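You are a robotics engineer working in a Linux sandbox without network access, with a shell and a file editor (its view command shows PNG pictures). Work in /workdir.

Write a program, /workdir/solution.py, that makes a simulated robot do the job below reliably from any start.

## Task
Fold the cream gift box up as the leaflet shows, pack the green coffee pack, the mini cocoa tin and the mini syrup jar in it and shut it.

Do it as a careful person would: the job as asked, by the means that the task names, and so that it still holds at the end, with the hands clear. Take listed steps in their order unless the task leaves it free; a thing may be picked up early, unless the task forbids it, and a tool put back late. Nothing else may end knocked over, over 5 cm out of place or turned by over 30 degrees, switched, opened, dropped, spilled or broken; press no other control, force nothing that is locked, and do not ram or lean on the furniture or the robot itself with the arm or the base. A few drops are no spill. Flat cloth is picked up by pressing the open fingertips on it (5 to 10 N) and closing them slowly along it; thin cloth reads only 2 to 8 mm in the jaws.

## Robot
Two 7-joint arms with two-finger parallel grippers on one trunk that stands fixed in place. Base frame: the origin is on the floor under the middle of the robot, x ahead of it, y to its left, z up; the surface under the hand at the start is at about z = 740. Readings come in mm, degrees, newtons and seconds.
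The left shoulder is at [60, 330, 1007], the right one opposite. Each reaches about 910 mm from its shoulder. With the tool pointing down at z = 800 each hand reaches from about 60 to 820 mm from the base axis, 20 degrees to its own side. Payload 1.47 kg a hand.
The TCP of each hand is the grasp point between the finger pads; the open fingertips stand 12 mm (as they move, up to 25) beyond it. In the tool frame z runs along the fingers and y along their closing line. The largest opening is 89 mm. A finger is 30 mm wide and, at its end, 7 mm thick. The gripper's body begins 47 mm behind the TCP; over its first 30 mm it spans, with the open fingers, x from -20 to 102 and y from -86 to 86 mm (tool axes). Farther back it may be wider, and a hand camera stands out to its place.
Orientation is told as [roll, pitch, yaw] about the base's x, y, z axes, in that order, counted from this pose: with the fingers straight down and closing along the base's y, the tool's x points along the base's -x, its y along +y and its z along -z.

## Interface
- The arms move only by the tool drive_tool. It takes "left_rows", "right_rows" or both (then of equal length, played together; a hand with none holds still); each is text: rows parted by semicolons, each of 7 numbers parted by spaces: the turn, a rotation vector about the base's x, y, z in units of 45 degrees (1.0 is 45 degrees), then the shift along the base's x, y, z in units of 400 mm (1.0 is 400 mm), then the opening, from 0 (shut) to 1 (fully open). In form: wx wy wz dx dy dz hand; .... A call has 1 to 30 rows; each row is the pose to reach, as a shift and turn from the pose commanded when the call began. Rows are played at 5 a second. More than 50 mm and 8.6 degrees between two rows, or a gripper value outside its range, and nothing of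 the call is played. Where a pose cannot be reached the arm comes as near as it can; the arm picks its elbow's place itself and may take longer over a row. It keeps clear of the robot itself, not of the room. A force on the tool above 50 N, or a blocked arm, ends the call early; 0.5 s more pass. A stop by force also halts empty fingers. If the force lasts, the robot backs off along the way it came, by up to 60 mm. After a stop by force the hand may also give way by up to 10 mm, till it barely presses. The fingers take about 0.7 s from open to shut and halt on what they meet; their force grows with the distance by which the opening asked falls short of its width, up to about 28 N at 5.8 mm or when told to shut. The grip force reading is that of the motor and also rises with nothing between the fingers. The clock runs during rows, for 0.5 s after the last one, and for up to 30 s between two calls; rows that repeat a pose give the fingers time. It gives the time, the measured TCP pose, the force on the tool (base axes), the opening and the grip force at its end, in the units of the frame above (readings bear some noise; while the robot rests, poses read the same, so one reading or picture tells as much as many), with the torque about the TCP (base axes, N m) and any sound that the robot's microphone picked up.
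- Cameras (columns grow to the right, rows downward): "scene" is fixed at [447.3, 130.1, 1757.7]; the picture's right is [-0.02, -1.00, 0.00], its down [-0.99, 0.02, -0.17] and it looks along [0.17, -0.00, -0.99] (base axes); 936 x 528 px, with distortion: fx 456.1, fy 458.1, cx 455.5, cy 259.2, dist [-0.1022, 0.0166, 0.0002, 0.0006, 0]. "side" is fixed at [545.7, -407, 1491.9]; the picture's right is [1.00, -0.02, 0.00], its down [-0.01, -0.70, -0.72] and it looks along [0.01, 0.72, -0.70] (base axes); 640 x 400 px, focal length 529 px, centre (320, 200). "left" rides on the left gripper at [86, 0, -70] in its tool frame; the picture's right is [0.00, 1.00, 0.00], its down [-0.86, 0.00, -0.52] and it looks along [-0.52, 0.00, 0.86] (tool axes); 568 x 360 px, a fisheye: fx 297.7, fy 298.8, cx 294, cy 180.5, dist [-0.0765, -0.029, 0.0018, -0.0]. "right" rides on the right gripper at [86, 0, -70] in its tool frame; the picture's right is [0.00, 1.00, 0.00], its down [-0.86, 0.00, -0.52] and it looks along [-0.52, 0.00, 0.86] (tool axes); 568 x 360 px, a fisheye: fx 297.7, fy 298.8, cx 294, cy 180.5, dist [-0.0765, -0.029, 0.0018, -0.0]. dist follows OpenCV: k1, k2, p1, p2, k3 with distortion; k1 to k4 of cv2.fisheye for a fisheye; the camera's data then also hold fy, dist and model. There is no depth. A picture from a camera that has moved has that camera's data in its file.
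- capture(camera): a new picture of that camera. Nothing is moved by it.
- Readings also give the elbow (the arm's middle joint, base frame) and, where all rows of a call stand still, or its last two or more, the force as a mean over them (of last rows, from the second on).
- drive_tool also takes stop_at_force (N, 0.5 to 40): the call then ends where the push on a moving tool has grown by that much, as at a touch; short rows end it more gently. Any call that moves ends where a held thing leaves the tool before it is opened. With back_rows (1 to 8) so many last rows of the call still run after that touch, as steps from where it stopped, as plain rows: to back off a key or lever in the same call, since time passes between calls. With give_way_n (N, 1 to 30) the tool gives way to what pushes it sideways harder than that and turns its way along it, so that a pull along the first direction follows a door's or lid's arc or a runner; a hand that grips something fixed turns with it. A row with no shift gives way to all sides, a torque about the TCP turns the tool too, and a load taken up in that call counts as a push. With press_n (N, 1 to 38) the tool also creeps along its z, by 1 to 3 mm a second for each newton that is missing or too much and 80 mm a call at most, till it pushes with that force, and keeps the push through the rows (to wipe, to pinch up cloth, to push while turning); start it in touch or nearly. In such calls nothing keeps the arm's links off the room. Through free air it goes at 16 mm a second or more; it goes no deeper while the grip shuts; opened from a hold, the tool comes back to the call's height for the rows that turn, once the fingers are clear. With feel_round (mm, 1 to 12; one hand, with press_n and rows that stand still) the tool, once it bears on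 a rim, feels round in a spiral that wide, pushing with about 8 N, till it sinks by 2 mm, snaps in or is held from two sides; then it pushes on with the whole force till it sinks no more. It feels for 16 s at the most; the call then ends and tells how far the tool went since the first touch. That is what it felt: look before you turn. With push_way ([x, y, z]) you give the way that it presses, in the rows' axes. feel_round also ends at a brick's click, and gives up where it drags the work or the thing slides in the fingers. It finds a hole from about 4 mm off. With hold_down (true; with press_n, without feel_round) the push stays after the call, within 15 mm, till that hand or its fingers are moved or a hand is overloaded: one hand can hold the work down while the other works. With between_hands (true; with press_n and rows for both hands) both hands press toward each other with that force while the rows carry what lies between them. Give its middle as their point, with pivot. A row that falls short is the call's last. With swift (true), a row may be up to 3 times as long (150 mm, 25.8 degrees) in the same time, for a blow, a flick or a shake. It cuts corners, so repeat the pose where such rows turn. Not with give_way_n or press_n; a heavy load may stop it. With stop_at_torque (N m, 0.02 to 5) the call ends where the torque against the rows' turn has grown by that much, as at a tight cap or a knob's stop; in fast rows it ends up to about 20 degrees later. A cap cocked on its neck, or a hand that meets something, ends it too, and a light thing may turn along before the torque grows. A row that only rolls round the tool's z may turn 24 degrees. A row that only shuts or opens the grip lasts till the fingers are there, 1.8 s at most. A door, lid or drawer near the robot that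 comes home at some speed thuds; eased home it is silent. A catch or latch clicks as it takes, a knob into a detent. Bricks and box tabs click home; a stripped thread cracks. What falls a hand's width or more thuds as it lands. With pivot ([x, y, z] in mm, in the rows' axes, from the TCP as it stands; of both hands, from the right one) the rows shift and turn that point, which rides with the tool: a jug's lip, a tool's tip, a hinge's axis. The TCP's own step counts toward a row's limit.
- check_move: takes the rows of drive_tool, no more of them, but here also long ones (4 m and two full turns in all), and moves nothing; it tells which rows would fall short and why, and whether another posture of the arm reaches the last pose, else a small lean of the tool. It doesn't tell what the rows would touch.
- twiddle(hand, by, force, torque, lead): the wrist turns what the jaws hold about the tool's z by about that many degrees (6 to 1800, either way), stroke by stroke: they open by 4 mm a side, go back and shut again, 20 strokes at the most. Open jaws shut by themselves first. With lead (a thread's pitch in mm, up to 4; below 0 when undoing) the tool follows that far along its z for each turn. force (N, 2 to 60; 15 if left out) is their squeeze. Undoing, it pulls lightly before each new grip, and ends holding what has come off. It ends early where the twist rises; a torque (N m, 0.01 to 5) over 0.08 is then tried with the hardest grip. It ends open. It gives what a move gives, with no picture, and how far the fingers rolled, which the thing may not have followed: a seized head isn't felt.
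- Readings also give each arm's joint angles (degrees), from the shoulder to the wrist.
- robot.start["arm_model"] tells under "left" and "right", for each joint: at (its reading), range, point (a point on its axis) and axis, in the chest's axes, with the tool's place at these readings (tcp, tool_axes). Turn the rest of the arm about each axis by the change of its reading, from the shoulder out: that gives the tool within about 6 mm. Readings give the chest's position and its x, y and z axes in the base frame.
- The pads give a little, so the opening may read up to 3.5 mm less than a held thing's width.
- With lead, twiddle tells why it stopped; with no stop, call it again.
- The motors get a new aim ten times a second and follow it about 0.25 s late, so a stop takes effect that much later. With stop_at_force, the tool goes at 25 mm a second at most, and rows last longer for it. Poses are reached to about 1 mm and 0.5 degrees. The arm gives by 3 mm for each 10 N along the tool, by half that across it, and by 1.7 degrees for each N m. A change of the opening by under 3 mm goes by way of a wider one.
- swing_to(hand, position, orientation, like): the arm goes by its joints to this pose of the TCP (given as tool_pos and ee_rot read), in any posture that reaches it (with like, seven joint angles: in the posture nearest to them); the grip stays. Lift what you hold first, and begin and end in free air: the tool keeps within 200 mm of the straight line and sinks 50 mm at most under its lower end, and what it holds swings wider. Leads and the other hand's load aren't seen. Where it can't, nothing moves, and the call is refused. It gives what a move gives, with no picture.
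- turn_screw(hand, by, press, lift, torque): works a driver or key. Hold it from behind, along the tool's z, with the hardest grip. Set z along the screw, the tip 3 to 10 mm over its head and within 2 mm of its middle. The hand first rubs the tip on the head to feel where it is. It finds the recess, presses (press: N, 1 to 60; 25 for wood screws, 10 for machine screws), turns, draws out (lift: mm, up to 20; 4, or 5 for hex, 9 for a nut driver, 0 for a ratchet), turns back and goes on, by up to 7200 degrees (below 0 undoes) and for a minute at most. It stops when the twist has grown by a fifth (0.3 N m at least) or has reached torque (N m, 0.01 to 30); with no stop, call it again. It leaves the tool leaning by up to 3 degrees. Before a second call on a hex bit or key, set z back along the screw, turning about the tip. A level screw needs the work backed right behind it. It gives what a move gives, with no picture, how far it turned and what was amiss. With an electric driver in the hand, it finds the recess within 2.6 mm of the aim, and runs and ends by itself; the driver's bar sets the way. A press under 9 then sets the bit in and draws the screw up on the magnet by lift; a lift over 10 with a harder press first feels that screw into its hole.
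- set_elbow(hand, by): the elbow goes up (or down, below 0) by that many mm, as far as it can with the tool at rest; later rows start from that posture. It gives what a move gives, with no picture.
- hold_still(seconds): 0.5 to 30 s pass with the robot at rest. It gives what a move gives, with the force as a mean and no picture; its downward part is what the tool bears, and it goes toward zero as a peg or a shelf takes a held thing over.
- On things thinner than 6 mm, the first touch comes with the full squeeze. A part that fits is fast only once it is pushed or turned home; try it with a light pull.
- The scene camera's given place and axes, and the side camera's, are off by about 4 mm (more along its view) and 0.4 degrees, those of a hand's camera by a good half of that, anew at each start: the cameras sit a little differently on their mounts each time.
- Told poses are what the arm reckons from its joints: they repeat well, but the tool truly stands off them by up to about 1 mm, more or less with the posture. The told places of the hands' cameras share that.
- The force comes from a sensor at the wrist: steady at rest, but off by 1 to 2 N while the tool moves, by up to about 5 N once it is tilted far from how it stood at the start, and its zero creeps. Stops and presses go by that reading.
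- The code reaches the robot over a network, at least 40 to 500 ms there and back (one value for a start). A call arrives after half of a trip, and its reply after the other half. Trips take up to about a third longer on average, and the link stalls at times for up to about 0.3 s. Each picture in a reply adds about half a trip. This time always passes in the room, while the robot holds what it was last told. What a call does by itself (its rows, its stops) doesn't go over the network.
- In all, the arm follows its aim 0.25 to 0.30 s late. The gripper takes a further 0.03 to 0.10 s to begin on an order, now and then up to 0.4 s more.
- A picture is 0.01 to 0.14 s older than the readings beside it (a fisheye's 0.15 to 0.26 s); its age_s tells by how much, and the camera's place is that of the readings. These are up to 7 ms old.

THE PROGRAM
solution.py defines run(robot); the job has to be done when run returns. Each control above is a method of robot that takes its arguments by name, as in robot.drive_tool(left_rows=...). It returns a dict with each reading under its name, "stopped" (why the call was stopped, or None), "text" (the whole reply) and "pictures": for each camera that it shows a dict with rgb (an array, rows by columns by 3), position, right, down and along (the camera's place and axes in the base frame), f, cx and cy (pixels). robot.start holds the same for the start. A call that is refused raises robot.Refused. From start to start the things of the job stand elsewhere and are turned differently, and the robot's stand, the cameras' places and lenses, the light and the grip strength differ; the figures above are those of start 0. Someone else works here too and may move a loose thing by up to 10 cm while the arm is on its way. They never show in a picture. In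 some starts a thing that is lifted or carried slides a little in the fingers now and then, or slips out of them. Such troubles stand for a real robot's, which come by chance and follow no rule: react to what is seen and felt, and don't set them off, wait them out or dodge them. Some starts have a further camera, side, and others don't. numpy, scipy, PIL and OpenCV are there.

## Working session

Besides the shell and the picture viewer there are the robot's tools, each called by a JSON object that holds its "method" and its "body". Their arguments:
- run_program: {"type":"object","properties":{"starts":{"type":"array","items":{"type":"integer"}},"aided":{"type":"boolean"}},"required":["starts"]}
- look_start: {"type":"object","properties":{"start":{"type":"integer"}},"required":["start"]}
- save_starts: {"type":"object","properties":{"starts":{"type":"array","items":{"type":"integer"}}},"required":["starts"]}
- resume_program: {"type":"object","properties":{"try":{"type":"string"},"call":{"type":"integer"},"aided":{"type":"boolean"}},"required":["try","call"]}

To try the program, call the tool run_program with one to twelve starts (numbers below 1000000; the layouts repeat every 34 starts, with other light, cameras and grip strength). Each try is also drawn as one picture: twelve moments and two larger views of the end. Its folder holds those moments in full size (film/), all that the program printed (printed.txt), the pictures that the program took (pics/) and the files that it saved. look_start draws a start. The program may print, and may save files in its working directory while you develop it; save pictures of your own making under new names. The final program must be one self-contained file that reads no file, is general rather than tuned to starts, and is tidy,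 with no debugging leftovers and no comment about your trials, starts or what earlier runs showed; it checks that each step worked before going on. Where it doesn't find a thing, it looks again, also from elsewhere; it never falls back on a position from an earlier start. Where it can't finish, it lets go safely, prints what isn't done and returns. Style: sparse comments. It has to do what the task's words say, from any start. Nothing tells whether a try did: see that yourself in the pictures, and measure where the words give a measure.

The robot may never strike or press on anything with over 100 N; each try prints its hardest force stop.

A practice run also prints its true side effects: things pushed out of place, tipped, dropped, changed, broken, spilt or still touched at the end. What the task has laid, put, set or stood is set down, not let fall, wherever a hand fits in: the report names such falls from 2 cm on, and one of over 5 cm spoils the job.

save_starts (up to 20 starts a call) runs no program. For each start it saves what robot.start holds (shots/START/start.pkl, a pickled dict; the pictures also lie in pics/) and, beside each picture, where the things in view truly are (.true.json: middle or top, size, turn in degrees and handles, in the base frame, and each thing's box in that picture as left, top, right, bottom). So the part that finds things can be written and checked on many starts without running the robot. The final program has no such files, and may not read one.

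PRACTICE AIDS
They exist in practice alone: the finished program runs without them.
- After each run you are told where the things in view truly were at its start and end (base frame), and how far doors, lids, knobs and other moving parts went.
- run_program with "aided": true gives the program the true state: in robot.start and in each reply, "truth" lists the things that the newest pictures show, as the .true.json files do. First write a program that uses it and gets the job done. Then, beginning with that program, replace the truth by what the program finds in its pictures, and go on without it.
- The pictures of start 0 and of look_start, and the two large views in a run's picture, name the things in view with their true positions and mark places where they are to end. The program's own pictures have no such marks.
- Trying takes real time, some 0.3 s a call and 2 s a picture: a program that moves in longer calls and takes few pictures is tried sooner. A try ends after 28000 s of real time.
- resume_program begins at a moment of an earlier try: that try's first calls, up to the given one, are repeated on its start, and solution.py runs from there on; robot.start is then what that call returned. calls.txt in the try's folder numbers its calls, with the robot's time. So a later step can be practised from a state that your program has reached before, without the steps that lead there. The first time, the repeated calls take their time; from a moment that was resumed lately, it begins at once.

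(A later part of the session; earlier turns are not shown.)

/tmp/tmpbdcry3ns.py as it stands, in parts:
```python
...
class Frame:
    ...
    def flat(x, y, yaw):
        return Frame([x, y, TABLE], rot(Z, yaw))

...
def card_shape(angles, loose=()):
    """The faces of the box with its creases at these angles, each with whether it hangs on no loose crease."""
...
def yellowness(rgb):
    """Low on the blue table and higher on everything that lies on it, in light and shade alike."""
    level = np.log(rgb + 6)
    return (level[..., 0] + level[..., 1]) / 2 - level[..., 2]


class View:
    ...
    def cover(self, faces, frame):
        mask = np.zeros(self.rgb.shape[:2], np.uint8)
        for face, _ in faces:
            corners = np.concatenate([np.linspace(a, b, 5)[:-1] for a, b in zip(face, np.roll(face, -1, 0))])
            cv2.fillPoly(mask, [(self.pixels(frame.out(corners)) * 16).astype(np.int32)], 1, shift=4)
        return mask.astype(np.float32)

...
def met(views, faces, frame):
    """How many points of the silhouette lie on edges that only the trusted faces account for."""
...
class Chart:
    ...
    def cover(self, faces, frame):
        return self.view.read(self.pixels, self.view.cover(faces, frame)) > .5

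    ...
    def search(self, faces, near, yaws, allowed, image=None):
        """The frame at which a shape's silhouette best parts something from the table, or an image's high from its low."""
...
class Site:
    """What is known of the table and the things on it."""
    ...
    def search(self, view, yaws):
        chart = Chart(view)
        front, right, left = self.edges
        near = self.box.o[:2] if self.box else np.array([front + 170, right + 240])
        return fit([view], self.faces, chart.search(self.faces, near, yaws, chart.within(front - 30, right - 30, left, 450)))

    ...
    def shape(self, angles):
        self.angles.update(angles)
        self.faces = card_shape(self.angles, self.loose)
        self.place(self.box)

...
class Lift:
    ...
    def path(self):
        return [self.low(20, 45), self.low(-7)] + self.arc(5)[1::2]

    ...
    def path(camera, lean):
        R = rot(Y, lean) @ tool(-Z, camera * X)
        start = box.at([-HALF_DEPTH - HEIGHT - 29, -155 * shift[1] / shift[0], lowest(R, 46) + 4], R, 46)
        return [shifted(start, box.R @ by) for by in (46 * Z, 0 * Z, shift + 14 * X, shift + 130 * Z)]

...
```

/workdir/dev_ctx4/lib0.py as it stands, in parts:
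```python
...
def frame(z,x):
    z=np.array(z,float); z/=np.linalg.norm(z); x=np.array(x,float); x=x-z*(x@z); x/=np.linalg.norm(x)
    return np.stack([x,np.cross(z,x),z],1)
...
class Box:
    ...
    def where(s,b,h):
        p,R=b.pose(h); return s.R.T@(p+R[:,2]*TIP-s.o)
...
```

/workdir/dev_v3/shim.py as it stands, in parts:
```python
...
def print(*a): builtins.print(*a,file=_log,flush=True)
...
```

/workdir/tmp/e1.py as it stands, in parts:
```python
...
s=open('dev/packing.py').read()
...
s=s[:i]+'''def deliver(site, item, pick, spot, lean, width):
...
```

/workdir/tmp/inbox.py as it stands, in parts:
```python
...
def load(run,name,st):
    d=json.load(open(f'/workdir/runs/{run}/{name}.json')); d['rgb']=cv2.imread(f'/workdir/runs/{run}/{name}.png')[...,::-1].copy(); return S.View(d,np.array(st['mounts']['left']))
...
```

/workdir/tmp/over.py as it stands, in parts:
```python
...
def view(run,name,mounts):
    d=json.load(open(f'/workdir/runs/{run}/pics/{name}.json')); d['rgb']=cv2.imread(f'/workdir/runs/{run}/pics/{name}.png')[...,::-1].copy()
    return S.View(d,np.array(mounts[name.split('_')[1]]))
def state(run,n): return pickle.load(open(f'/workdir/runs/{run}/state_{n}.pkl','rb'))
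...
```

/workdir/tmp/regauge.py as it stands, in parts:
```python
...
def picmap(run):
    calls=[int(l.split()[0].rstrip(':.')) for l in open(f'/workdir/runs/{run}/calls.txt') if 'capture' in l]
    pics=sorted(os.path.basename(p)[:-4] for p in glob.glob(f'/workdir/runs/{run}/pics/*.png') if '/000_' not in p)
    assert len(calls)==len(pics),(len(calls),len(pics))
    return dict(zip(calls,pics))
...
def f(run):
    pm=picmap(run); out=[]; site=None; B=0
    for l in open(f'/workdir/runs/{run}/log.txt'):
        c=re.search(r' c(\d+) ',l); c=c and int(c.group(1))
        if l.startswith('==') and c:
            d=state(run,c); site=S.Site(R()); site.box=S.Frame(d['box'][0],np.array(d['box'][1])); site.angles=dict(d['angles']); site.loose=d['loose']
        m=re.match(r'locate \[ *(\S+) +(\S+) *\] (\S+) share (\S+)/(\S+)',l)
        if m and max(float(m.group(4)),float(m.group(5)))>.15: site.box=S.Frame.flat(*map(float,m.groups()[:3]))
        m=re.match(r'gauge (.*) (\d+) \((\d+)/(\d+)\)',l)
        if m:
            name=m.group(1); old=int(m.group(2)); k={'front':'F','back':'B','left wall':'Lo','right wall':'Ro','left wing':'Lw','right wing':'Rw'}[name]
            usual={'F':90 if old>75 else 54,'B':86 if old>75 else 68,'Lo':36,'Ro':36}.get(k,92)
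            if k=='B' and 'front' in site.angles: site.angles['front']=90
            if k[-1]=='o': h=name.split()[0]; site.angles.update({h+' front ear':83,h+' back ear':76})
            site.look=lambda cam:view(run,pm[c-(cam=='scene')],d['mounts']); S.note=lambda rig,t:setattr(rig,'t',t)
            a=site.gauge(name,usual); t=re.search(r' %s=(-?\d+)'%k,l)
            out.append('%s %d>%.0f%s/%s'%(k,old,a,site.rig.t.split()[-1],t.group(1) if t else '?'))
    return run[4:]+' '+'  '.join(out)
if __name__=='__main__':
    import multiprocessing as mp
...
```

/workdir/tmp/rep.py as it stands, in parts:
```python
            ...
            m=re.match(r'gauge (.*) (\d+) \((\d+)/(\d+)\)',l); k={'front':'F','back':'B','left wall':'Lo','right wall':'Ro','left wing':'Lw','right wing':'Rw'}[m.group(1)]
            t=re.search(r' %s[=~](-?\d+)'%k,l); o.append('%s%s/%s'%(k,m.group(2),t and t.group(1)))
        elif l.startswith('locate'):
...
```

```bash
cd /workdir && cat dev/closing.py dev/packing.py; cat dev/shim.py
```

```text
def lid_frame(box, opening, back=85):
    """x from the hinge along the lid, z out of its inner face."""
    return box.sub([HALF_DEPTH + HEIGHT * cos(back), 0, CARD / 2 + HEIGHT * sin(back)], rot(Y, opening - 180))


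def tuck_frame(box, angle):
    return lid_frame(box, 95).sub([LID, 0, 0], rot(Y, -angle))


def bend_tuck(site):
    """Bends the tuck flap just so far that its spring will hold the lid shut."""
    set_straight(site)
    hold_side(site, 1)
    rig, box = site.rig, site.box

    def at(angle, gap, y=-58):
        return tuck_frame(box, angle).at([24, y, 0], tool(Y, -X), gap)

    start = site.angles.get('tuck', 0)
    rig.enter('right', [at(start, 36, -150), at(start, 36), at(60, 0), at(114, 0)])
    rig.go('right', at(start, 36), step=20, touch=10)
    rig.take('right', 'tuck flap', 1.2, 5)
    rig.go('right', *[at(a, 0) for a in (15, 30, 45, 60, 75, 90, 102, 114, 100, 85, 70, 58) if a > start])
    site.shape({'tuck': 58})
    rig.release('right', 30, 95)
    rig.release('left', 24, 50)


def fold_wing(site, side):
    """Folds a wing flat onto the lid, so that it springs back to square. The other hand holds the lid by its tuck."""
    set_straight(site)
    rig, h, other = site.rig, HAND[side], HAND[-side]
    lid = lid_frame(site.box, 95)

    def at(angle):
        along, normal = cos(angle) * side * Y + sin(angle) * Z, cos(angle) * Z - sin(angle) * side * Y
        yaw = np.interp(angle, [0, 90, 170], [-15, 0, 25])
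        R = tool(-side * Y - np.tan(np.radians(yaw)) * Z - .2 * X, X)
        return lid.at([58, side * WING_HINGE, 0] + 31 * along - (stand_off(R, normal) + CARD / 2) * normal, R, 0)

    sweep = [at(a) for a in (-25, *range(0, 161, 20), 170, 180)]
    holds = [tuck_frame(site.box, 58).at([9, side * v, 0], tool(-X, -side * Y), 32) for v in (40, 0, -40)]
    rig.go(other, rig.enter(other, *[[backed(hold, 60), hold] for hold in holds]).path[1], step=25, touch=10)
    rig.take(other, 'tuck flap', 1.2, 5)
    rig.move(other, -3 * Z)
    rig.enter(h, [backed(sweep[0], 50)] + sweep)
    rig.go(h, *sweep, step=10, turn=5)
    note(rig, 'wing', h)
    rig.go(h, *sweep[-2:3:-1], step=20)
    rig.go(h, backed(rig.cmd[h], 60), step=25)
    rig.release(other, 24, 60)
    rig.park(other)
    site.look_from(site.box.out([0, 50 * side, 0]), [-X, rot(Z, -35) @ -X], 280)
    site.confirm(h + ' wing', 92, 45)


def lid_path(box, camera, start, back):
    """Poses that take the corner of lid and tuck, swing it down, lead the tuck in and press the lid shut."""
    def slant(opening):
        return np.clip(40, 65 - opening, 97 - opening)

    def at(opening, x, z, gap, finger):
        R = tool([-cos(slant(opening)), 0, sin(slant(opening))], camera)
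        lid = lid_frame(box, opening, np.interp(start - opening, [8, 25], [back, 92]))
        return lid.at([x, 10, z], R, gap, tip(gap, 0, finger * np.sign(R[2, 1]) * gap / 2))

    def corner(opening, bend, wide=0.):
        gap = (27 * sin(bend) + CARD) / cos(slant(opening)) + wide
        return at(opening, LID + 27 * cos(bend) + CARD / 2, 27 * sin(bend), gap, 1)

    take = [backed(corner(start, 56, 16), 55), corner(start, 56, 16), corner(start, 75, 10), corner(start - 2, 90, 4)]
    swing = [corner(opening, np.interp(opening, [45, 80], [120, 100])) for opening in (85, 75, 65, 55, 45) if opening < start - 5]
    lead = [corner(36, 122), corner(29, 122), corner(23, 118), corner(19, 108)]
    return take + swing + lead + [at(opening, LID - 26, -CARD / 2, 60, -1) for opening in (17, 8, -1)]


def backstop(box, back, yaw):
    """The way of the shut left hand to the back wall."""
    R = rot(Z, yaw) @ leaning(1, X, 60, -15)
    stop = box.at([HALF_DEPTH + 33 * cos(back) + 1.6 + stand_off(R, -X), 22, 33], R, 0)
    return [shifted(stop, box.R @ by) for by in ([25, 50, 50], [12, 0, 0], [0, 0, 0])]


def gauge_lid(site):
    """Finds the lid's angle from the whole outline of the box, seen from its right side."""
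    site.rig.park('right')
    site.shape({'back': 91, 'lid': 88})
    sides = [site.box.R @ rot(Z, angle) @ -Y for angle in (0, -15, 15, -35)]
    view, _ = site.look_from(site.box.out([0, -110, 0]), sides, 230)
    site.locate()
    options = [{'lid': lid, 'tuck': 92 if lid > 62 else 56} for lid in (88, *range(78, -1, -6))]
    shares = [fit([view], card_shape({**site.angles, **option}), site.box, 6)[1] for option in options]
    site.shape(options[np.argmax(shares) if max(shares) > shares[0] + .05 else 0])
    note(site.rig, 'lid angle %d %s' % (site.angles['lid'], np.array(shares[:8]) * 100))
    return site.angles['lid']


def shut_lid(site):
    """The right hand takes the corner of lid and tuck between its fingers; the left one backs the box."""
    set_straight(site, HANDS)
    rig, box, back = site.rig, site.box, site.angles['back']
    start = 180 - back - site.angles.get('lid', 0)
    paths = [lid_path(box, camera, start, back) for camera in (-Y, Y)]
    if start < 27:
        paths = [[backed(path[-3], 50)] + path[-3:] for path in paths]
    plan = rig.enter('right', *paths)
    way = rig.enter('left', *[backstop(box, back, yaw) for yaw in (-25, -10, 0)], beside=plan).path
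    rig.go('left', *way[1:], step=20)
    rest = rig.force('right')[2]
    rig.go('right', *plan.path[:-6], step=9, turn=4)
    for pose in plan.path[-6:]:
        rig.go('right', pose, step=6, turn=4)
        note(rig, 'lid', 'right')
        if rig.force('right')[2] - rest > 12:
            break
    rig.grip('right', 66)
    rig.go('right', backed(rig.cmd['right'], 60), step=12)
    rig.go('left', *way[1::-1], step=20)
    if gauge_lid(site) < 82:
        raise Trouble('the lid did not stay shut')


def grasp(frame, item, lean, width):
    """The left hand astride an item that stands at a frame, leaning to that frame's -x. One that fell may lie on its side."""
    height = 18 if item.dropped else item.size[2] - 14
    return frame.at([0, 0, height], leaning(1, -X, 0, lean), min(width + 20, SPAN))


def slot_of(site, item):
    return site.box.sub([*item.slot, 0])


def carry_path(site, pick, put):
    """Low, and round the open lid."""
    up, over = shifted(pick, CARRY * Z), shifted(put, CARRY * Z)
    u, v, _ = site.box.into(up[0])
    if u < 25 and v < 200:
        return [up, up, over]
    gate = site.box.out([np.clip(400 - site.box.o[0], -25, 25), 250, 0])
    gate[2] = up[0][2]
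    first, second = (np.linalg.norm(gate - pose[0]) for pose in (up, over))
    return [up, (gate, *between(up, over, first / (first + second))[1:]), over]


def grasps(site, item, turns, leans):
    """The ways to take an item (heading, lean, width) that keep fingers and camera off its neighbours, roomiest first."""
    found = []
    for turn, lean in itertools.product(turns, leans):
        heading = wrap(turn + (site.box.yaw if item.round else item.frame.yaw))
        width = item.size[0] if turn % 180 else item.size[1]
        points = [(x, y * (width / 2 + 20), 0) for x in (-22, 0, 15) for y in (-1, 1)]
        points += [(x, y, 0) for x in (-100, -130) for y in (-22, 22)] * (lean > 20)
        frame = Frame.flat(*item.frame.o[:2], heading)
        knuckles = frame.out([(-50 * sin(lean), y * (width / 2 + 55), 0) for y in (-1, 1)])
        descent = [shifted(grasp(frame, item, lean, width), up * Z) for up in np.linspace(0, HOVER, 11)]
        room = min(site.clearance(frame.out(points), item).min(), site.rig.wall - knuckles[:, 1].max(), site.hand_room(descent) - 4)
        if room > 0:
            found.append((min(room, 12) - .3 * lean - .03 * abs(wrap(heading - site.box.yaw - 30)), heading, lean, width))
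    return [way[1:] for way in sorted(found, reverse=True)]


def free_spot(site, item):
    """A clear place beside the box, within easy reach."""
    spots = [site.box.out([x, y, 0]) for x in range(-40, 161, 20) for y in range(220, 341, 20)]
    return max((spot for spot in spots if spot[0] > site.edges[0] + 50),
               key=lambda spot: min(site.clearance(spot, item), 95) - .1 * np.linalg.norm(spot - site.box.out([0, 260, 0])))


def plan_pick(site, item):
    """A grasp and a plan that take an item to its slot, or else to a spot where it is easier to take."""
    options = []
    for direct in (True, False):
        turns = range(0, 360, 30) if item.round else range(0, 360, 180 if direct else 90)
        ways, paths = grasps(site, item, turns, (16, 26) if direct else (5, 16, 28, 40))[:8], []
        spots = [None if direct else Frame.flat(*free_spot(site, item)[:2], 0 if width == item.size[1] else 80) for _, _, width in ways]
        for (heading, lean, width), spot in zip(ways, spots):
            pick = grasp(Frame.flat(*item.frame.o[:2], heading), item, lean, width)
            put = grasp(spot or slot_of(site, item), item, lean, width)
            carry = carry_path(site, pick, put) if direct else [shifted(pose, CARRY * Z) for pose in (pick, put)]
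            paths.append([shifted(pick, HOVER * Z), pick, *carry, put])
        if paths:
            plan = site.rig.choose('left', paths, enough=12)
            options.append((min(plan.least, 12) + 4 * direct, plan, ways[plan.number], spots[plan.number]))
            if plan.least > 8:
                break
    return max((option for option in options if option[1].least >= 2), key=lambda option: option[0], default=[0])[1:]


def way_out(site, item):
    """The shift that takes an item on the table into the open, or one in the box toward its slot."""
    start = item.frame.o
    if site.from_box(start) < 0:
        return (slot_of(site, item) if item.round else site.box).o - start
    goal = free_spot(site, item)

    def worth(shift):
        points = start + np.outer([.5, 1], shift)
        room = np.min([site.clearance(points, item), site.from_box(points), points[:, 0] - site.edges[0]])
        return min(room, 70) - .3 * np.linalg.norm(points[1] - goal)

    return max((70 * rot(Z, angle) @ X for angle in range(0, 360, 15)), key=worth)


def drag(site, item):
    """Drags an item that there is no room to grasp, with the shut fingertips on its top."""
    rig, start, shift = site.rig, item.frame.o, way_out(site, item)
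    paths = []
    for lean, heading, camera in [(8, 0, -X), *itertools.product((25, 40, 55), (10, 35, 70, -35, -70), (X, -Y))]:
        R = rot(Z, site.box.yaw + heading) @ leaning(1, camera, 0, lean)
        top = WORLD.at(start - .06 * shift + item.size[2] * Z, R, 0, tip(0, -15 * camera[0] * (lean > 20)))
        paths.append([shifted(top, by) for by in (65 * Z, 0, shift, shift + 80 * Z)])
    rooms = [min(site.hand_room(path), 2) for path in paths]
    rig.enter('left', *[path for path, room in zip(paths, rooms) if room > max(rooms) - 2], enough=12)
    if rig.feel('left', -Z, 3, 70, 1.5):
        note(rig, 'on top at %.0f' % (rig.point('left', tip(0))[2] - TABLE), 'left')
        rig.move('left', shift, step=6)
        note(rig, 'dragged', 'left')
        item.frame = Frame(start + shift, item.frame.R)
    rig.move('left', 80 * Z)
    rig.park('left')
    site.locate()


def deliver(site, item, pick, spot, lean, width):
    """Carries an item to a spot on the table, or else to its slot, lowers it until it bears and lets go."""
    rig = site.rig
    if spot:
        rig.go('left', shifted(pick, CARRY * Z, 0), step=25)
        item.frame = spot.sub([0, 0, 0], rot(Z, 90 * (width != item.size[1])))
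    else:
        path = carry_path(site, pick, grasp(slot_of(site, item), item, lean, width))
        rig.go('left', *[shifted(pose, 0, 0) for pose in path[:2]], step=25)
        site.locate()
        item.frame = slot_of(site, item)
    put = grasp(spot or item.frame.sub(CARD * Z), item, lean, width)
    rig.go('left', shifted(put, CARRY * Z, 0), step=25)
    rig.go('left', shifted(put, 22 * Z, 0), step=12, touch=8)
    if rig.feel('left', -Z, 2.5, 32, 2) is None:
        raise Trouble('the %s met no floor' % item.name)
    note(rig, 'down at %.1f' % (rig.cmd['left'][0] - put[0])[2], 'left')
    rig.release('left', rig.gap('left') + 7.5, 90)


def pack(site, item):
    rig = site.rig
    set_straight(site)
    for attempt in range(8):
        site.find(item)
        slot = slot_of(site, item)
        if np.linalg.norm(item.frame.o - slot.o) < 7 and (item.round or abs(sin(item.frame.yaw - slot.yaw)) < .15):
            break
        choice = not (item.round and site.from_box(item.frame.o) < 0) and plan_pick(site, item)
        if not choice:
            drag(site, item)
            continue
        plan, (heading, lean, width), spot = choice
        rig.follow('left', plan)
        before = item.frame
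        if site.from_box(before.o) > 0 and not site.spot(item, site.look('left')):
            rig.park('left')
            continue
        turn = 0 if item.round else wrap(2 * (item.frame.yaw - before.yaw)) / 2
        pick = grasp(Frame.flat(*item.frame.o[:2], heading + turn), item, lean, width)
        room = rig.rehearse('left', rig.joints('left'), [rig.cmd['left'], pick, *plan.path[2:]])[0]
        if np.linalg.norm(item.frame.o - before.o) > 12 or abs(turn) > 12 or room < min(plan.least - 1, 4):
            continue
        rig.go('left', shifted(pick, 50 * Z), step=25)
        rig.go('left', pick, step=12, touch=8)
        rig.take('left', item.name, (min(item.size) if item.dropped else width) - 5, width + 4)
        try:
            deliver(site, item, pick, spot, lean, width)
        except Trouble:
            item.dropped = True
            raise
        if not spot:
            break
    else:
        raise Trouble('the %s could not be put in its place' % item.name)
    item.packed = True


# ---- dev shim ----
import builtins, json, time
np.set_printoptions(precision=1,suppress=True,linewidth=200)
_log=open('log.txt','w')
_jl=open('joints.txt','w')
def print(*a): builtins.print(*a,file=_log,flush=True)
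MODEL={'left': {'at': [-66.89, -62.67, 31.98, 135.38, 28.77, 101.67, 135.32], 'range': [[-175.0, 175.0], [-116.0, 118.0], [-175.0, 175.0], [-3.0, 181.0], [-175.0, 175.0], [-95.0, 178.0], [-175.0, 175.0]], 'point': [[60.0, 330.0, 0.0], [60.0, 330.0, 0.0], [-42.2, 90.6, 134.5], [-8.6, 98.5, 174.1], [246.7, 297.7, 310.0], [246.7, 297.7, 310.0], [301.0, 350.9, 213.0]], 'axis': [[0.0, 0.0, -1.0], [-0.9198, 0.3925, 0.0], [0.3487, 0.8171, -0.4592], [-0.6847, 0.5566, 0.4705], [-0.6977, -0.6872, -0.2025], [-0.7016, 0.7126, -0.001], [-0.0009, 0.0006, 1.0]], 'slides': [False, False, False, False, False, False, False], 'tcp': [301.1, 350.8, 63.2], 'tool_axes': [[-1.0, 0.0021, -0.0009], [0.0021, 1.0, -0.0006], [0.0009, -0.0006, -1.0]]}, 'right': {'at': [36.18, 12.6, 6.88, 90.8, -1.54, 76.71, -136.75], 'range': [[-175.0, 175.0], [-116.0, 118.0], [-175.0, 175.0], [-3.0, 181.0], [-175.0, 175.0], [-95.0, 178.0], [-175.0, 175.0]], 'point': [[60.0, -330.0, 0.0], [60.0, -330.0, 0.0], [111.6, -292.3, 285.9], [148.9, -257.2, 274.6], [406.1, -18.1, 271.1], [406.1, -18.1, 271.1], [461.5, 34.0, 174.1]], 'axis': [[0.0, 0.0, 1.0], [-0.5903, 0.8072, 0.0], [0.1761, 0.1288, 0.9759], [-0.6804, 0.7323, 0.0261], [0.7088, 0.6668, -0.2302], [-0.6852, 0.7284, -0.0001], [-0.0001, -0.0003, -1.0]], 'slides': [False, False, False, False, False, False, False], 'tcp': [461.4, 33.9, 24.3], 'tool_axes': [[-1.0, -0.0001, 0.0001], [-0.0001, 1.0, -0.0003], [-0.0001, -0.0003, -1.0]]}}
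TRUTH={}; FRESH={}
class Spy:
    def __init__(s,robot):
        s.r=robot; s.start=dict(robot.start); s.start.setdefault('arm_model',MODEL); s.Refused=robot.Refused; s.n=0; s.t=s.start.get('t',0); s.note(s.start)
    def note(s,r):
        s.t=r.get('t',s.t)
        if 'left_joint angles' in r: _jl.write(json.dumps([s.n]+[r[h+k] for h in HANDS for k in('_joint angles','_tool_pos','_ee_rot','_elbow','_force','_finger_gap')])+'\n'); _jl.flush()
        if r.get('truth'):
            FRESH.clear()
            for t in r['truth']: k=t['name'].replace('cream gift box ',''); TRUTH[k]=FRESH[k]=t
        odd={k:v for k,v in r.items() if k not in('text','truth','pictures','t','stopped','arm_model','taken','age_s') and not k.startswith(('head pan','left_','right_','chest','stops so far','stopped')) and 'joints allow' not in k}
        if odd or r.get('stopped'): print('   ! call',s.n,(r.get('stopped') or '')[:90],str(odd)[:200])
    def __getattr__(s,name):
        def f(**kw):
            s.n+=1; r=getattr(s.r,name)(**kw); s.note(r)
            if name=='swing_to': print('   swing',kw['hand'],np.array(kw['like']).round(),np.array(r[kw['hand']+'_joint angles']).round(),r['t'])
            return r
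        return f
PIV={'front wall':(-51.4,0),'back wall':(51.4,0),'left outer wall':(0,93.2),'right outer wall':(0,-93.2),'cream gift box':(0,0)}
def truebox():
    t=TRUTH['cream gift box']; P=[];Q=[]
    for k,uv in PIV.items():
        if k in FRESH: P.append(uv); Q.append(FRESH[k].get('pivot',FRESH[k]['centre'])[:2])
    yaw=t['yaw']+90
    if len(P)<3: return Frame.flat(*t['centre'][:2],yaw)
    P=np.array(P,float);Q=np.array(Q,float); p=P-P.mean(0); q=Q-Q.mean(0)
    y2=np.degrees(np.arctan2((p[:,0]*q[:,1]-p[:,1]*q[:,0]).sum(),(p*q).sum())); yaw=yaw+np.clip(wrap(y2-yaw),-.5,.5)*.7
    return Frame.flat(*(Q.mean(0)-rot(Z,yaw)[:2,:2]@P.mean(0)),yaw)
SHORT={'front wall':'F','back wall':'B','lid':'lid','tuck flap':'tuck'}
for s_,S_ in(('left','L'),('right','R')): SHORT.update({s_+' front ear':S_+'fe',s_+' back ear':S_+'be',s_+' outer wall':S_+'o',s_+' wall top':S_+'t',s_+' inner wall':S_+'i',s_+' lid wing':S_+'w'})
def st(rig,tag,h=None,B=None):
    t=TRUTH.get('cream gift box')
    s='%s c%d t%.0f '%(tag,rig.robot.n,rig.robot.t)
    if h: s+='F%s gap%.1f/%.1f '%(rig.force(h) if B is None else B.R.T@rig.force(h),rig.gap(h),rig.reply.get(h+'_finger_force',0))
    if t: s+=' '.join('%s%s%.0f'%(v,'=' if k in FRESH else '~',TRUTH[k]['now']) for k,v in SHORT.items() if k in TRUTH and abs(TRUTH[k]['now'])>1.5)+' box%s %.0f t%s'%([int(c) for c in t['centre']],wrap(t['yaw']+90),t['tilt'])
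    print(s)
def snap(rig,c,name):
    p=rig.robot.capture(camera=c)['pictures'][c]; cv2.imwrite(name+'.png',p['rgb'][...,::-1]); json.dump({k:(v.tolist() if hasattr(v,'tolist') else v) for k,v in p.items() if k!='rgb'},open(name+'.json','w')); return p

def note(rig,tag,h=None): st(rig,tag+(' '+h[0].upper() if h else ''),h)

import pickle, base64
def _fr(f): return f and (f.o.tolist(),f.R.tolist())
def save_state(site,name):
    r=site.rig
    pickle.dump(dict(step=name,n=r.robot.n,box=_fr(site.box),edges=site.edges,wall=r.wall,leaflet=_fr(r.leaflet),mounts={k:v.tolist() for k,v in site.mounts.items()},
        home=_fr(site.home),angles=site.angles,loose=site.loose,locked=site.locked,items=[(_fr(i.frame),i.packed) for i in site.items],held=r.held,cmd={h:(c[0].tolist(),c[1].tolist(),float(c[2])) for h,c in r.cmd.items()},truth=TRUTH),open('state_%d.pkl'%r.robot.n,'wb'))
def load_state(robot,text):
    d=pickle.loads(base64.b64decode(text)); TRUTH.update(d['truth']); spy=Spy(robot); spy.n=d['n']; site=Site(Rig(spy)); r=site.rig
    fr=lambda f: f and Frame(f[0],np.array(f[1]))
    site.box,site.edges,r.wall,r.leaflet,site.angles,site.loose,r.held=fr(d['box']),d['edges'],d['wall'],fr(d['leaflet']),d['angles'],d['loose'],d['held']
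    for k,v in d['mounts'].items(): site.mounts[k][:]=v
    for i,(f,p) in zip(site.items,d['items']): i.frame,i.packed=fr(f),p
    r.cmd={h:(np.array(c[0]),np.array(c[1]),c[2]) for h,c in d['cmd'].items()}
    site.locked=d.get('locked',set()); site.shape({}); site.home=fr(d.get('home')) or site.box
    return site,d['step']
_steps_for=steps_for
FIRST=LAST=None
def steps_for(site):
    steps=_steps_for(site); names=[n for n,_ in steps]
    steps=steps[names.index(FIRST) if FIRST else 0:names.index(LAST)+1 if LAST else None]
    def wrapped(name,step):
        def f():
            if hasattr(site.rig.robot,'n'): save_state(site,name)
            step()
            if name==LAST: save_state(site,(names+[''])[names.index(name)+1]); raise Done
        return f
    return [(n,wrapped(n,s)) for n,s in steps]
class Done(BaseException): pass
VERB=False
_go=Rig.go
def _vgo(rig,h,*a,**k):
    _go(rig,h,*a,**k)
    if VERB:
        B=truebox() if TRUTH else WORLD
        st(rig,'   . %s %s'%(h[0].upper(),B.into(rig.point(h,tip(rig.gap(h))))),h)
DROPS={}
def _dgo(rig,h,*path,step=45.,turn=8.,touch=None):
    what=rig.held.get('left',[None])[0]
    if DROPS.get(what) and h=='left':
        B=truebox(); rows=dense([rig.cmd['left'],*path],step,turn); ys=[B.into(r[0])[1] for r in [rig.cmd['left']]+rows]; y=DROPS[what][0]
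        if ys[0]>y>=ys[-1]:
            DROPS[what].pop(0); k=next(i for i,v in enumerate(ys[1:]) if v<=y); at=between(([rig.cmd['left']]+rows)[k],rows[k],(ys[k]-y)/(ys[k]-ys[k+1]))
            _vgo(rig,h,*rows[:k],at,step=step,turn=turn); g=rig.gap('left'); held=rig.held.pop('left'); rig.grip('left',g+10); rig.move('left',60*Z); rig.grip('left',0); print('DROPPED',what,y)
            raise Trouble('the %s slipped out of the fingers' % what)
    return _vgo(rig,h,*path,step=step,turn=turn,touch=touch)
Rig.go=_dgo
```

```bash
cd /workdir/tmp && cat > bl.py <<'P'
from over import *
import os
rows={'scene':[],'left':[]}
for d in sorted(glob.glob('/workdir/runs/*_start*')):
    for cam in rows:
        ps=sorted(glob.glob(d+'/pics/*_%s.png'%cam))
        if len(ps)<4: continue
        rgb=cv2.GaussianBlur(cv2.imread(ps[1])[...,::-1].astype(np.float32),(0,0),1)
        y=S.yellowness(rgb); lit=rgb.max(-1)>25
        t=np.percentile(y[lit],4)
        rows[cam].append((t,os.path.basename(d)))
for cam,r in rows.items():
    r.sort(); a=np.array([k[0] for k in r]); print(cam,len(a),np.round(np.percentile(a,[0,5,25,50,75,95,100]),2).tolist(),r[-4:])
P
OMP_NUM_THREADS=1 python3 bl.py; nproc; ls /workdir/runs/*/log.txt | wc -l
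```

```text
scene 142 [-0.55, -0.48, -0.42, -0.38, -0.35, -0.3, -0.27] [(np.float32(-0.2833647), '072_start339'), (np.float32(-0.2805524), '103_start243'), (np.float32(-0.2713376), '032_start0'), (np.float32(-0.26687664), '054_start9')]
left 145 [-0.57, -0.5, -0.43, -0.4, -0.35, -0.32, -0.3] [(np.float32(-0.3205371), '087_start205'), (np.float32(-0.30922088), '081_start209'), (np.float32(-0.30920762), '083_start209'), (np.float32(-0.3010498), '068_start118')]
2
146
```

```bash
cd /workdir/tmp && cat > gset.py <<'P'
from over import *
import re,os
from regauge import picmap
from scipy import ndimage
class R: pass
def bare(view,faces,frame):
    own=view.cover([f for f in faces if f[1]],frame)
    n=int(4*view.data['f']/np.linalg.norm(view.told.o-frame.o))+1
    inner=cv2.erode(own,np.ones((2*n+1,)*2))>0
    y=view.y
    return [(inner&(y<t)).sum() for t in (-.2,-.25,view.t+.14)]+[inner.sum(),n]
def f(run):
    out=[]
    try:
        pm=picmap(run); site=None
        for l in open(f'/workdir/runs/{run}/log.txt'):
            c=re.search(r' c(\d+) ',l); c=c and int(c.group(1))
            if l.startswith('==') and c:
                d=state(run,c); site=S.Site(R()); site.box=d['box'] and S.Frame(d['box'][0],np.array(d['box'][1])); site.angles=dict(d['angles']); site.loose=d['loose']
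            m=re.match(r'locate \[ *(\S+) +(\S+) *\] (\S+) share (\S+)/(\S+)',l)
            if m and max(float(m.group(4)),float(m.group(5)))>.15: site.box=S.Frame.flat(*map(float,m.groups()[:3]))
            m=re.match(r'gauge (.*) (\d+) \((\d+)/(\d+)\)',l)
            if m:
                name=m.group(1); old=int(m.group(2)); k={'front':'F','back':'B','left wall':'Lo','right wall':'Ro','left wing':'Lw','right wing':'Rw'}[name]
                usual={'F':90 if old>75 else 54,'B':86 if old>75 else 68,'Lo':36,'Ro':36}.get(k,92)
                if k=='B' and 'front' in site.angles: site.angles['front']=90
                if k[-1]=='o': h=name.split()[0]; site.angles.update({h+' front ear':83,h+' back ear':76})
                views=[view(run,pm[c-(cam=='scene')],d['mounts']) for cam in ('scene','left')]
                for v in views: v.y=S.yellowness(cv2.GaussianBlur(v.rgb,(0,0),1)); v.t=np.percentile(v.y,4)
                angles=np.arange(0,usual+21,3)
                shapes=[[(f,not s) for f,s in S.card_shape({**site.angles,name:a},[name])] for a in angles]
                sc=np.array([[S.met([v],fs,site.box) for fs in shapes] for v in views]); br=np.array([[bare(v,fs,site.box) for fs in shapes] for v in views])
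                t=re.search(r' %s[=~](-?\d+)'%k,l)
                out.append(dict(run=run,c=c,name=name,usual=usual,old=old,truth=t and int(t.group(1)),angles=angles,sc=sc,br=br,pics=[pm[c-1],pm[c]]))
                site.angles[name]=old
    except Exception as e: print(run,'ERR',repr(e)[:80])
    return out
if __name__=='__main__':
    import multiprocessing as mp
    runs=[os.path.basename(d) for d in sorted(glob.glob('/workdir/runs/*_start*')) if int(os.path.basename(d)[:3])>=54 and os.path.exists(d+'/log.txt') and glob.glob(d+'/state_*')]
    print(len(runs))
    with mp.Pool(2) as p: res=sum(p.map(f,runs,1),[])
    pickle.dump(res,open('gset.pkl','wb')); print(len(res))
P
time OMP_NUM_THREADS=1 python3 gset.py
```

```text
79
063_start44 ERR AssertionError((43, 13))
067_start123 ERR AssertionError((75, 18))
075_start307 ERR AssertionError((62, 21))
076_start307 ERR AssertionError((131, 90))
077_start307 ERR AssertionError((86, 45))
078_start329 ERR AssertionError((73, 17))
079_start329 ERR AssertionError((75, 19))
080_start325 ERR AssertionError((84, 15))
094_start224 ERR AssertionError((89, 51))
099_start224 ERR AssertionError((52, 14))
101_start224 ERR AssertionError((91, 46))
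102_start224 ERR AssertionError((55, 8))
420
real	2m17.524s
user	4m22.862s
sys	0m1.612s
```

```bash
cd /workdir/tmp && cat > gev.py <<'P'
import pickle,numpy as np,collections
np.set_printoptions(precision=2,suppress=True,linewidth=220)
res=pickle.load(open('gset.pkl','rb'))
by=collections.defaultdict(list)
for r in res:
    if r['truth'] is None: continue
    a=r['angles']; k=np.abs(a-r['truth']).argmin()
    n=r['br'][...,4]
    row=[]
    for t in range(3):
        sh=(r['br'][...,t]/(r['br'][...,3]+25*n*n)).max(0)
        row.append(sh[max(k-1,0):k+2].min()); row.append(sh[:max(k-8,1)].min())
    by[r['name'],r['usual']].append(row+[r['run'],r['c']])
for key,rows in by.items():
    a=np.array([r[:6] for r in rows],float)
    print(key,len(rows))
    for t in range(3): print('   at truth',np.percentile(a[:,2*t],[50,90,97,100]),' far below',np.percentile(a[:,2*t+1],[0,10,50,90]))
    print('   worst',[(r[6],r[7],round(r[0],2)) for r in sorted(rows,key=lambda r:-r[0])[:3]])
P
python3 gev.py
```

```text
('front', 54) 119
   at truth [0. 0. 0. 0.]  far below [0.   0.   0.26 0.48]
   at truth [0. 0. 0. 0.]  far below [0.   0.   0.15 0.4 ]
   at truth [0. 0. 0. 0.]  far below [0.   0.   0.21 0.45]
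   worst [('054_start1', 86, np.float64(0.0)), ('054_start1', 90, np.float64(0.0)), ('054_start2', 65, np.float64(0.0))]
('back', 68) 47
   at truth [0.   0.   0.   0.09]  far below [0.65 0.73 0.83 0.91]
   at truth [0.   0.   0.   0.07]  far below [0.39 0.64 0.74 0.87]
   at truth [0.   0.   0.   0.07]  far below [0.34 0.68 0.76 0.83]
   worst [('065_start113', 335, np.float64(0.09)), ('065_start113', 224, np.float64(0.0)), ('054_start1', 128, np.float64(0.0))]
('left wall', 36) 43
   at truth [0. 0. 0. 0.]  far below [0.11 0.12 0.14 0.16]
   at truth [0. 0. 0. 0.]  far below [0.08 0.1  0.13 0.15]
   at truth [0. 0. 0. 0.]  far below [0.08 0.11 0.13 0.16]
   worst [('054_start1', 145, np.float64(0.0)), ('054_start2', 144, np.float64(0.0)), ('054_start4', 107, np.float64(0.0))]
('right wall', 36) 43
   at truth [0. 0. 0. 0.]  far below [0. 0. 0. 0.]
   at truth [0. 0. 0. 0.]  far below [0. 0. 0. 0.]
   at truth [0.   0.54 0.56 0.6 ]  far below [0.  0.  0.  0.5]
   worst [('054_start1', 167, np.float64(0.0)), ('054_start2', 168, np.float64(0.0)), ('054_start4', 131, np.float64(0.0))]
('back', 86) 47
   at truth [0.51 0.72 0.87 0.89]  far below [0.1  0.47 0.67 0.95]
   at truth [0.49 0.61 0.79 0.87]  far below [0.06 0.35 0.65 0.92]
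   at truth [0.5  0.68 0.81 0.84]  far below [0.13 0.48 0.66 0.93]
   worst [('054_start2', 192, np.float64(0.89)), ('065_start113', 168, np.float64(0.87)), ('065_start113', 358, np.float64(0.86))]
('front', 90) 43
   at truth [0. 0. 0. 0.]  far below [0.   0.   0.55 0.61]
   at truth [0. 0. 0. 0.]  far below [0.   0.   0.32 0.6 ]
   at truth [0.   0.   0.   0.41]  far below [0.   0.   0.55 0.6 ]
   worst [('054_start1', 192, np.float64(0.0)), ('054_start2', 198, np.float64(0.0)), ('054_start4', 158, np.float64(0.0))]
('right wing', 92) 37
   at truth [0. 0. 0. 0.]  far below [0.   0.35 0.49 0.55]
   at truth [0. 0. 0. 0.]  far below [0.   0.32 0.47 0.53]
   at truth [0. 0. 0. 0.]  far below [0.   0.33 0.48 0.51]
   worst [('054_start1', 410, np.float64(0.0)), ('054_start2', 372, np.float64(0.0)), ('054_start4', 325, np.float64(0.0))]
('left wing', 92) 36
   at truth [0. 0. 0. 0.]  far below [0.08 0.4  0.49 0.55]
   at truth [0. 0. 0. 0.]  far below [0.07 0.34 0.45 0.52]
   at truth [0. 0. 0. 0.]  far below [0.06 0.37 0.44 0.49]
   worst [('054_start1', 432, np.float64(0.0)), ('054_start2', 396, np.float64(0.0)), ('054_start4', 347, np.float64(0.0))]
```

```bash
cd /workdir/tmp && cat > g2.py <<'P'
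from over import *
res=pickle.load(open('gset.pkl','rb'))
rs=[r for r in res if r['name']=='back' and r['usual']==86]
for r in rs[:6]:
    n=r['br'][...,4]; sh=r['br'][...,0]/(r['br'][...,3]+25*n*n)
    print(r['run'],r['c'],r['old'],r['truth'],r['pics']); print(r['sc'][:,20:]); print((sh[:,20:]*100).astype(int))
P
python3 g2.py; grep -n "ears R\|gauge back" ../runs/054_start2/log.txt
```

```text
054_start1 186 87 62 ['213_scene', '214_left']
[[ 1  0  1  0  1  1  2  4  4 23  0  0  0  0  0  0]
 [ 0  0  0  0  1  2  3  3  5  7 11  8  6  5  5  3]]
[[65 62 58 54 49 42 33 19  1  0  0  0  0  0  0  0]
 [ 0  0  0  0  0  0  0  0  0  0  0  0  0  0  0  0]]
054_start2 192 84 64 ['222_scene', '223_left']
[[ 0  1  0  0  0  0  0  0  0  0  0  0  0  0  0  0]
 [ 0  0  1  1  1  1  2  2  0 12 11  6  6  4  2  2]]
[[91 90 88 87 84 79 69 42  0  0  0  0  0  0  0  0]
 [ 1  0  0  0  0  0  0  0  0  0  0  0  0  0  0  0]]
054_start4 152 84 62 ['178_scene', '179_left']
[[ 0  0  1  1  4  1  1  3 51 26  8  4  0  1  0  0]
 [ 0  0  0  2  2  4  2  5  7 11  9  6  3  4  4  5]]
[[50 47 43 39 33 26 17  5  0  0  0  0  2  0  0  0]
 [ 0  0  0  0  0  0  0  0  0  0  0  0  0  0  0  0]]
054_start9 157 87 62 ['184_scene', '185_left']
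[[ 0  0  0  0  0  0  2  2 13 45 11  1  4  0  0  0]
 [ 0  0  1  2  2  3  3  2  3  3  7  7  5  5  6  4]]
[[44 41 38 34 29 23 16  7  0  0  0  0  0  0  0  0]
 [ 1  0  0  0  0  0  0  0  0  0  0  0  0  0  0  0]]
056_start44 155 87 62 ['181_scene', '182_left']
[[ 0  0  0  0  0  0  0  2  7 74 17  4  1  0  0  0]
 [ 0  0  1  2  1  2  2  2  3  3  8  5  6  5  3  5]]
[[55 52 49 45 40 33 25 14  0  0  0  0  0  0  0  0]
 [ 1  0  0  0  0  0  0  0  0  0  0  0  0  0  0  0]]
064_start12 184 96 63 ['212_scene', '213_left']
[[ 0  0  0  0  0  1  1  1 15 15  2  0  0  0  0  0]
 [ 0  0  0  0  2  2  4  5  5  4  8  6  6  6  4  4]]
[[61 58 55 51 45 37 27 12  0  0  0  2  0  0  0  0]
 [ 1  0  0  0  0  0  0  0  0  0  0  0  0  0  0  0]]
61:gauge back 66 (47/3) c127 t252 F=90 B=67 Lbe~-5 box[481, -35, 742] 0 t0
85:take pair of ears R c176 t370 F[ 0.2 -0.6 -0.1] gap3.3/25.2 F=89 B~64 Lfe=83 Lbe=76 Lo=36 Rfe=90 Rbe=90 Ro=38 box[482, -35, 742] 0 t0
86:ears R c190 t388 F[2.5 0.4 8.1] gap3.3/25.4 F=91 B~64 Lfe=85 Lbe=77 Lo=29 Rfe=90 Rbe=90 Ro=32 box[481, -35, 742] 0 t0
87:gauge back 84 (264/1) c192 t388 F=91 B~64 Lfe=85 Lbe=77 Lo=30 Rfe=90 Rbe=90 Ro=32 box[481, -35, 742] 0 t0
```

```bash
cd /workdir/tmp && cat > g3.py <<'P'
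import pickle,numpy as np
np.set_printoptions(precision=2,suppress=True,linewidth=220)
res=pickle.load(open('gset.pkl','rb'))
def rule(r,new):
    angles,usual=r['angles'],r['usual']; scores=r['sc'].sum(0)
    n=r['br'][...,4]; bare=(r['br'][...,0]/(r['br'][...,3]+25*n*n)).max(0)
    ok=bare<bare.min()+.2 if new else np.ones(len(angles),bool)
    w=np.where(np.abs(angles-usual)>15,(scores-8)/1.3,scores)
    best=np.where(ok,w,-99).argmax()
    peak=np.maximum(scores-.7*scores[best],0)*(np.abs(angles-angles[best])<7)
    if scores[best]>1.4*np.median(scores)+8: return peak@angles/peak.sum(),'seen'
    k=np.abs(angles-usual).argmin()
    return (usual if ok[k] else angles[ok][np.abs(angles[ok]-usual).argmin()]),'hid'
import collections
c=collections.Counter()
for r in res:
    a,b=rule(r,0),rule(r,1); c[r['name'],r['usual'],b[1]]+=1
    if abs(a[0]-b[0])>1: print(r['run'],r['c'],r['name'],r['usual'],'run',r['old'],'old %.0f %s new %.0f %s'%(*a,*b),'truth',r['truth'])
print(sorted(c.items()))
# weakest accepted peaks far from usual
for r in res:
    b=rule(r,1)
    if abs(b[0]-r['usual'])>12: print('far',r['run'],r['c'],r['name'],r['usual'],'%.0f'%b[0],r['truth'],r['sc'].sum(0).max(),np.median(r['sc'].sum(0)))
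P
python3 g3.py
```

```text
[(('back', 68, 'hid'), 6), (('back', 68, 'seen'), 41), (('back', 86, 'hid'), 5), (('back', 86, 'seen'), 42), (('front', 54, 'hid'), 9), (('front', 54, 'seen'), 115), (('front', 90, 'hid'), 30), (('front', 90, 'seen'), 13), (('left wall', 36, 'hid'), 1), (('left wall', 36, 'seen'), 42), (('left wing', 92, 'hid'), 7), (('left wing', 92, 'seen'), 29), (('right wall', 36, 'hid'), 41), (('right wall', 36, 'seen'), 2), (('right wing', 92, 'hid'), 5), (('right wing', 92, 'seen'), 32)]
far 068_start131 357 right wing 92 80 90 11 0.0
```

```bash
cd /workdir && python3 - <<'P'
import cv2,numpy as np
d='runs/103_start245/'
def sc(n):
    i=cv2.imread(d+'pics/'+n+'.png'); return cv2.resize(i[60:320,400:750],(512,380),interpolation=cv2.INTER_CUBIC)
def lf(n):
    i=cv2.imread(d+'pics/'+n+'.png'); return cv2.resize(i,(512,380))
def fm(n):
    i=cv2.imread(d+'film/'+n+'.png'); print(i.shape); h,w=i.shape[:2]; return cv2.resize(i[int(h*.05):int(h*.6),int(w*.33):int(w*.75)],(512,380),interpolation=cv2.INTER_CUBIC)
rows=[np.hstack([lf('143_left'),fm('08_265s'),lf('173_left')]),np.hstack([sc('172_scene'),sc('179_scene'),sc('201_scene')])]
cv2.imwrite('tmp/a.png',np.vstack(rows))
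P
cat runs/103_start240/printed.txt; ls runs/103_start240/pics/*.png | xargs -n1 basename | tr '\n' ' '
```

```text
(400, 640, 3)
Trouble in the step "turn in the right ears": the crease of the right wall is not bent enough
The box is folded, packed and shut.
000_left.png 000_right.png 000_scene.png 000_side.png 005_scene.png 010_left.png 015_left.png 038_scene.png 039_left.png 048_scene.png 049_left.png 062_scene.png 063_left.png 086_scene.png 087_left.png 088_scene.png 089_left.png 090_scene.png 091_left.png 092_scene.png 093_left.png 094_scene.png 096_scene.png 097_left.png 110_scene.png 111_left.png 112_scene.png 113_left.png 114_scene.png 118_scene.png 119_left.png 126_left.png 127_scene.png 128_left.png 156_scene.png 157_left.png 158_scene.png 159_left.png 175_scene.png 176_left.png 185_scene.png 186_left.png 202_scene.png 203_left.png 214_scene.png 215_left.png 216_scene.png 217_left.png 218_scene.png 222_scene.png 223_left.png 236_left.png 237_scene.png 238_left.png 246_scene.png 247_left.png 262_scene.png 263_left.png 264_scene.png 265_left.png 289_scene.png 290_left.png 293_scene.png 294_left.png 321_scene.png 322_left.png 329_scene.png 330_left.png 360_scene.png 361_left.png 362_scene.png 366_left.png 371_scene.png 372_left.png 389_scene.png 390_left.png 391_scene.png 395_left.png 400_scene.png 401_left.png 415_scene.png 416_left.png 417_scene.png 419_left.png 424_scene.png 425_left.png 442_scene.png 443_left.png 456_scene.png 457_left.png 475_left.png 476_scene.png 477_left.png 478_scene.png 479_left.png 498_left.png 499_scene.png 500_left.png 501_scene.png 502_left.png 526_left.png 527_scene.png 528_left.png 
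```

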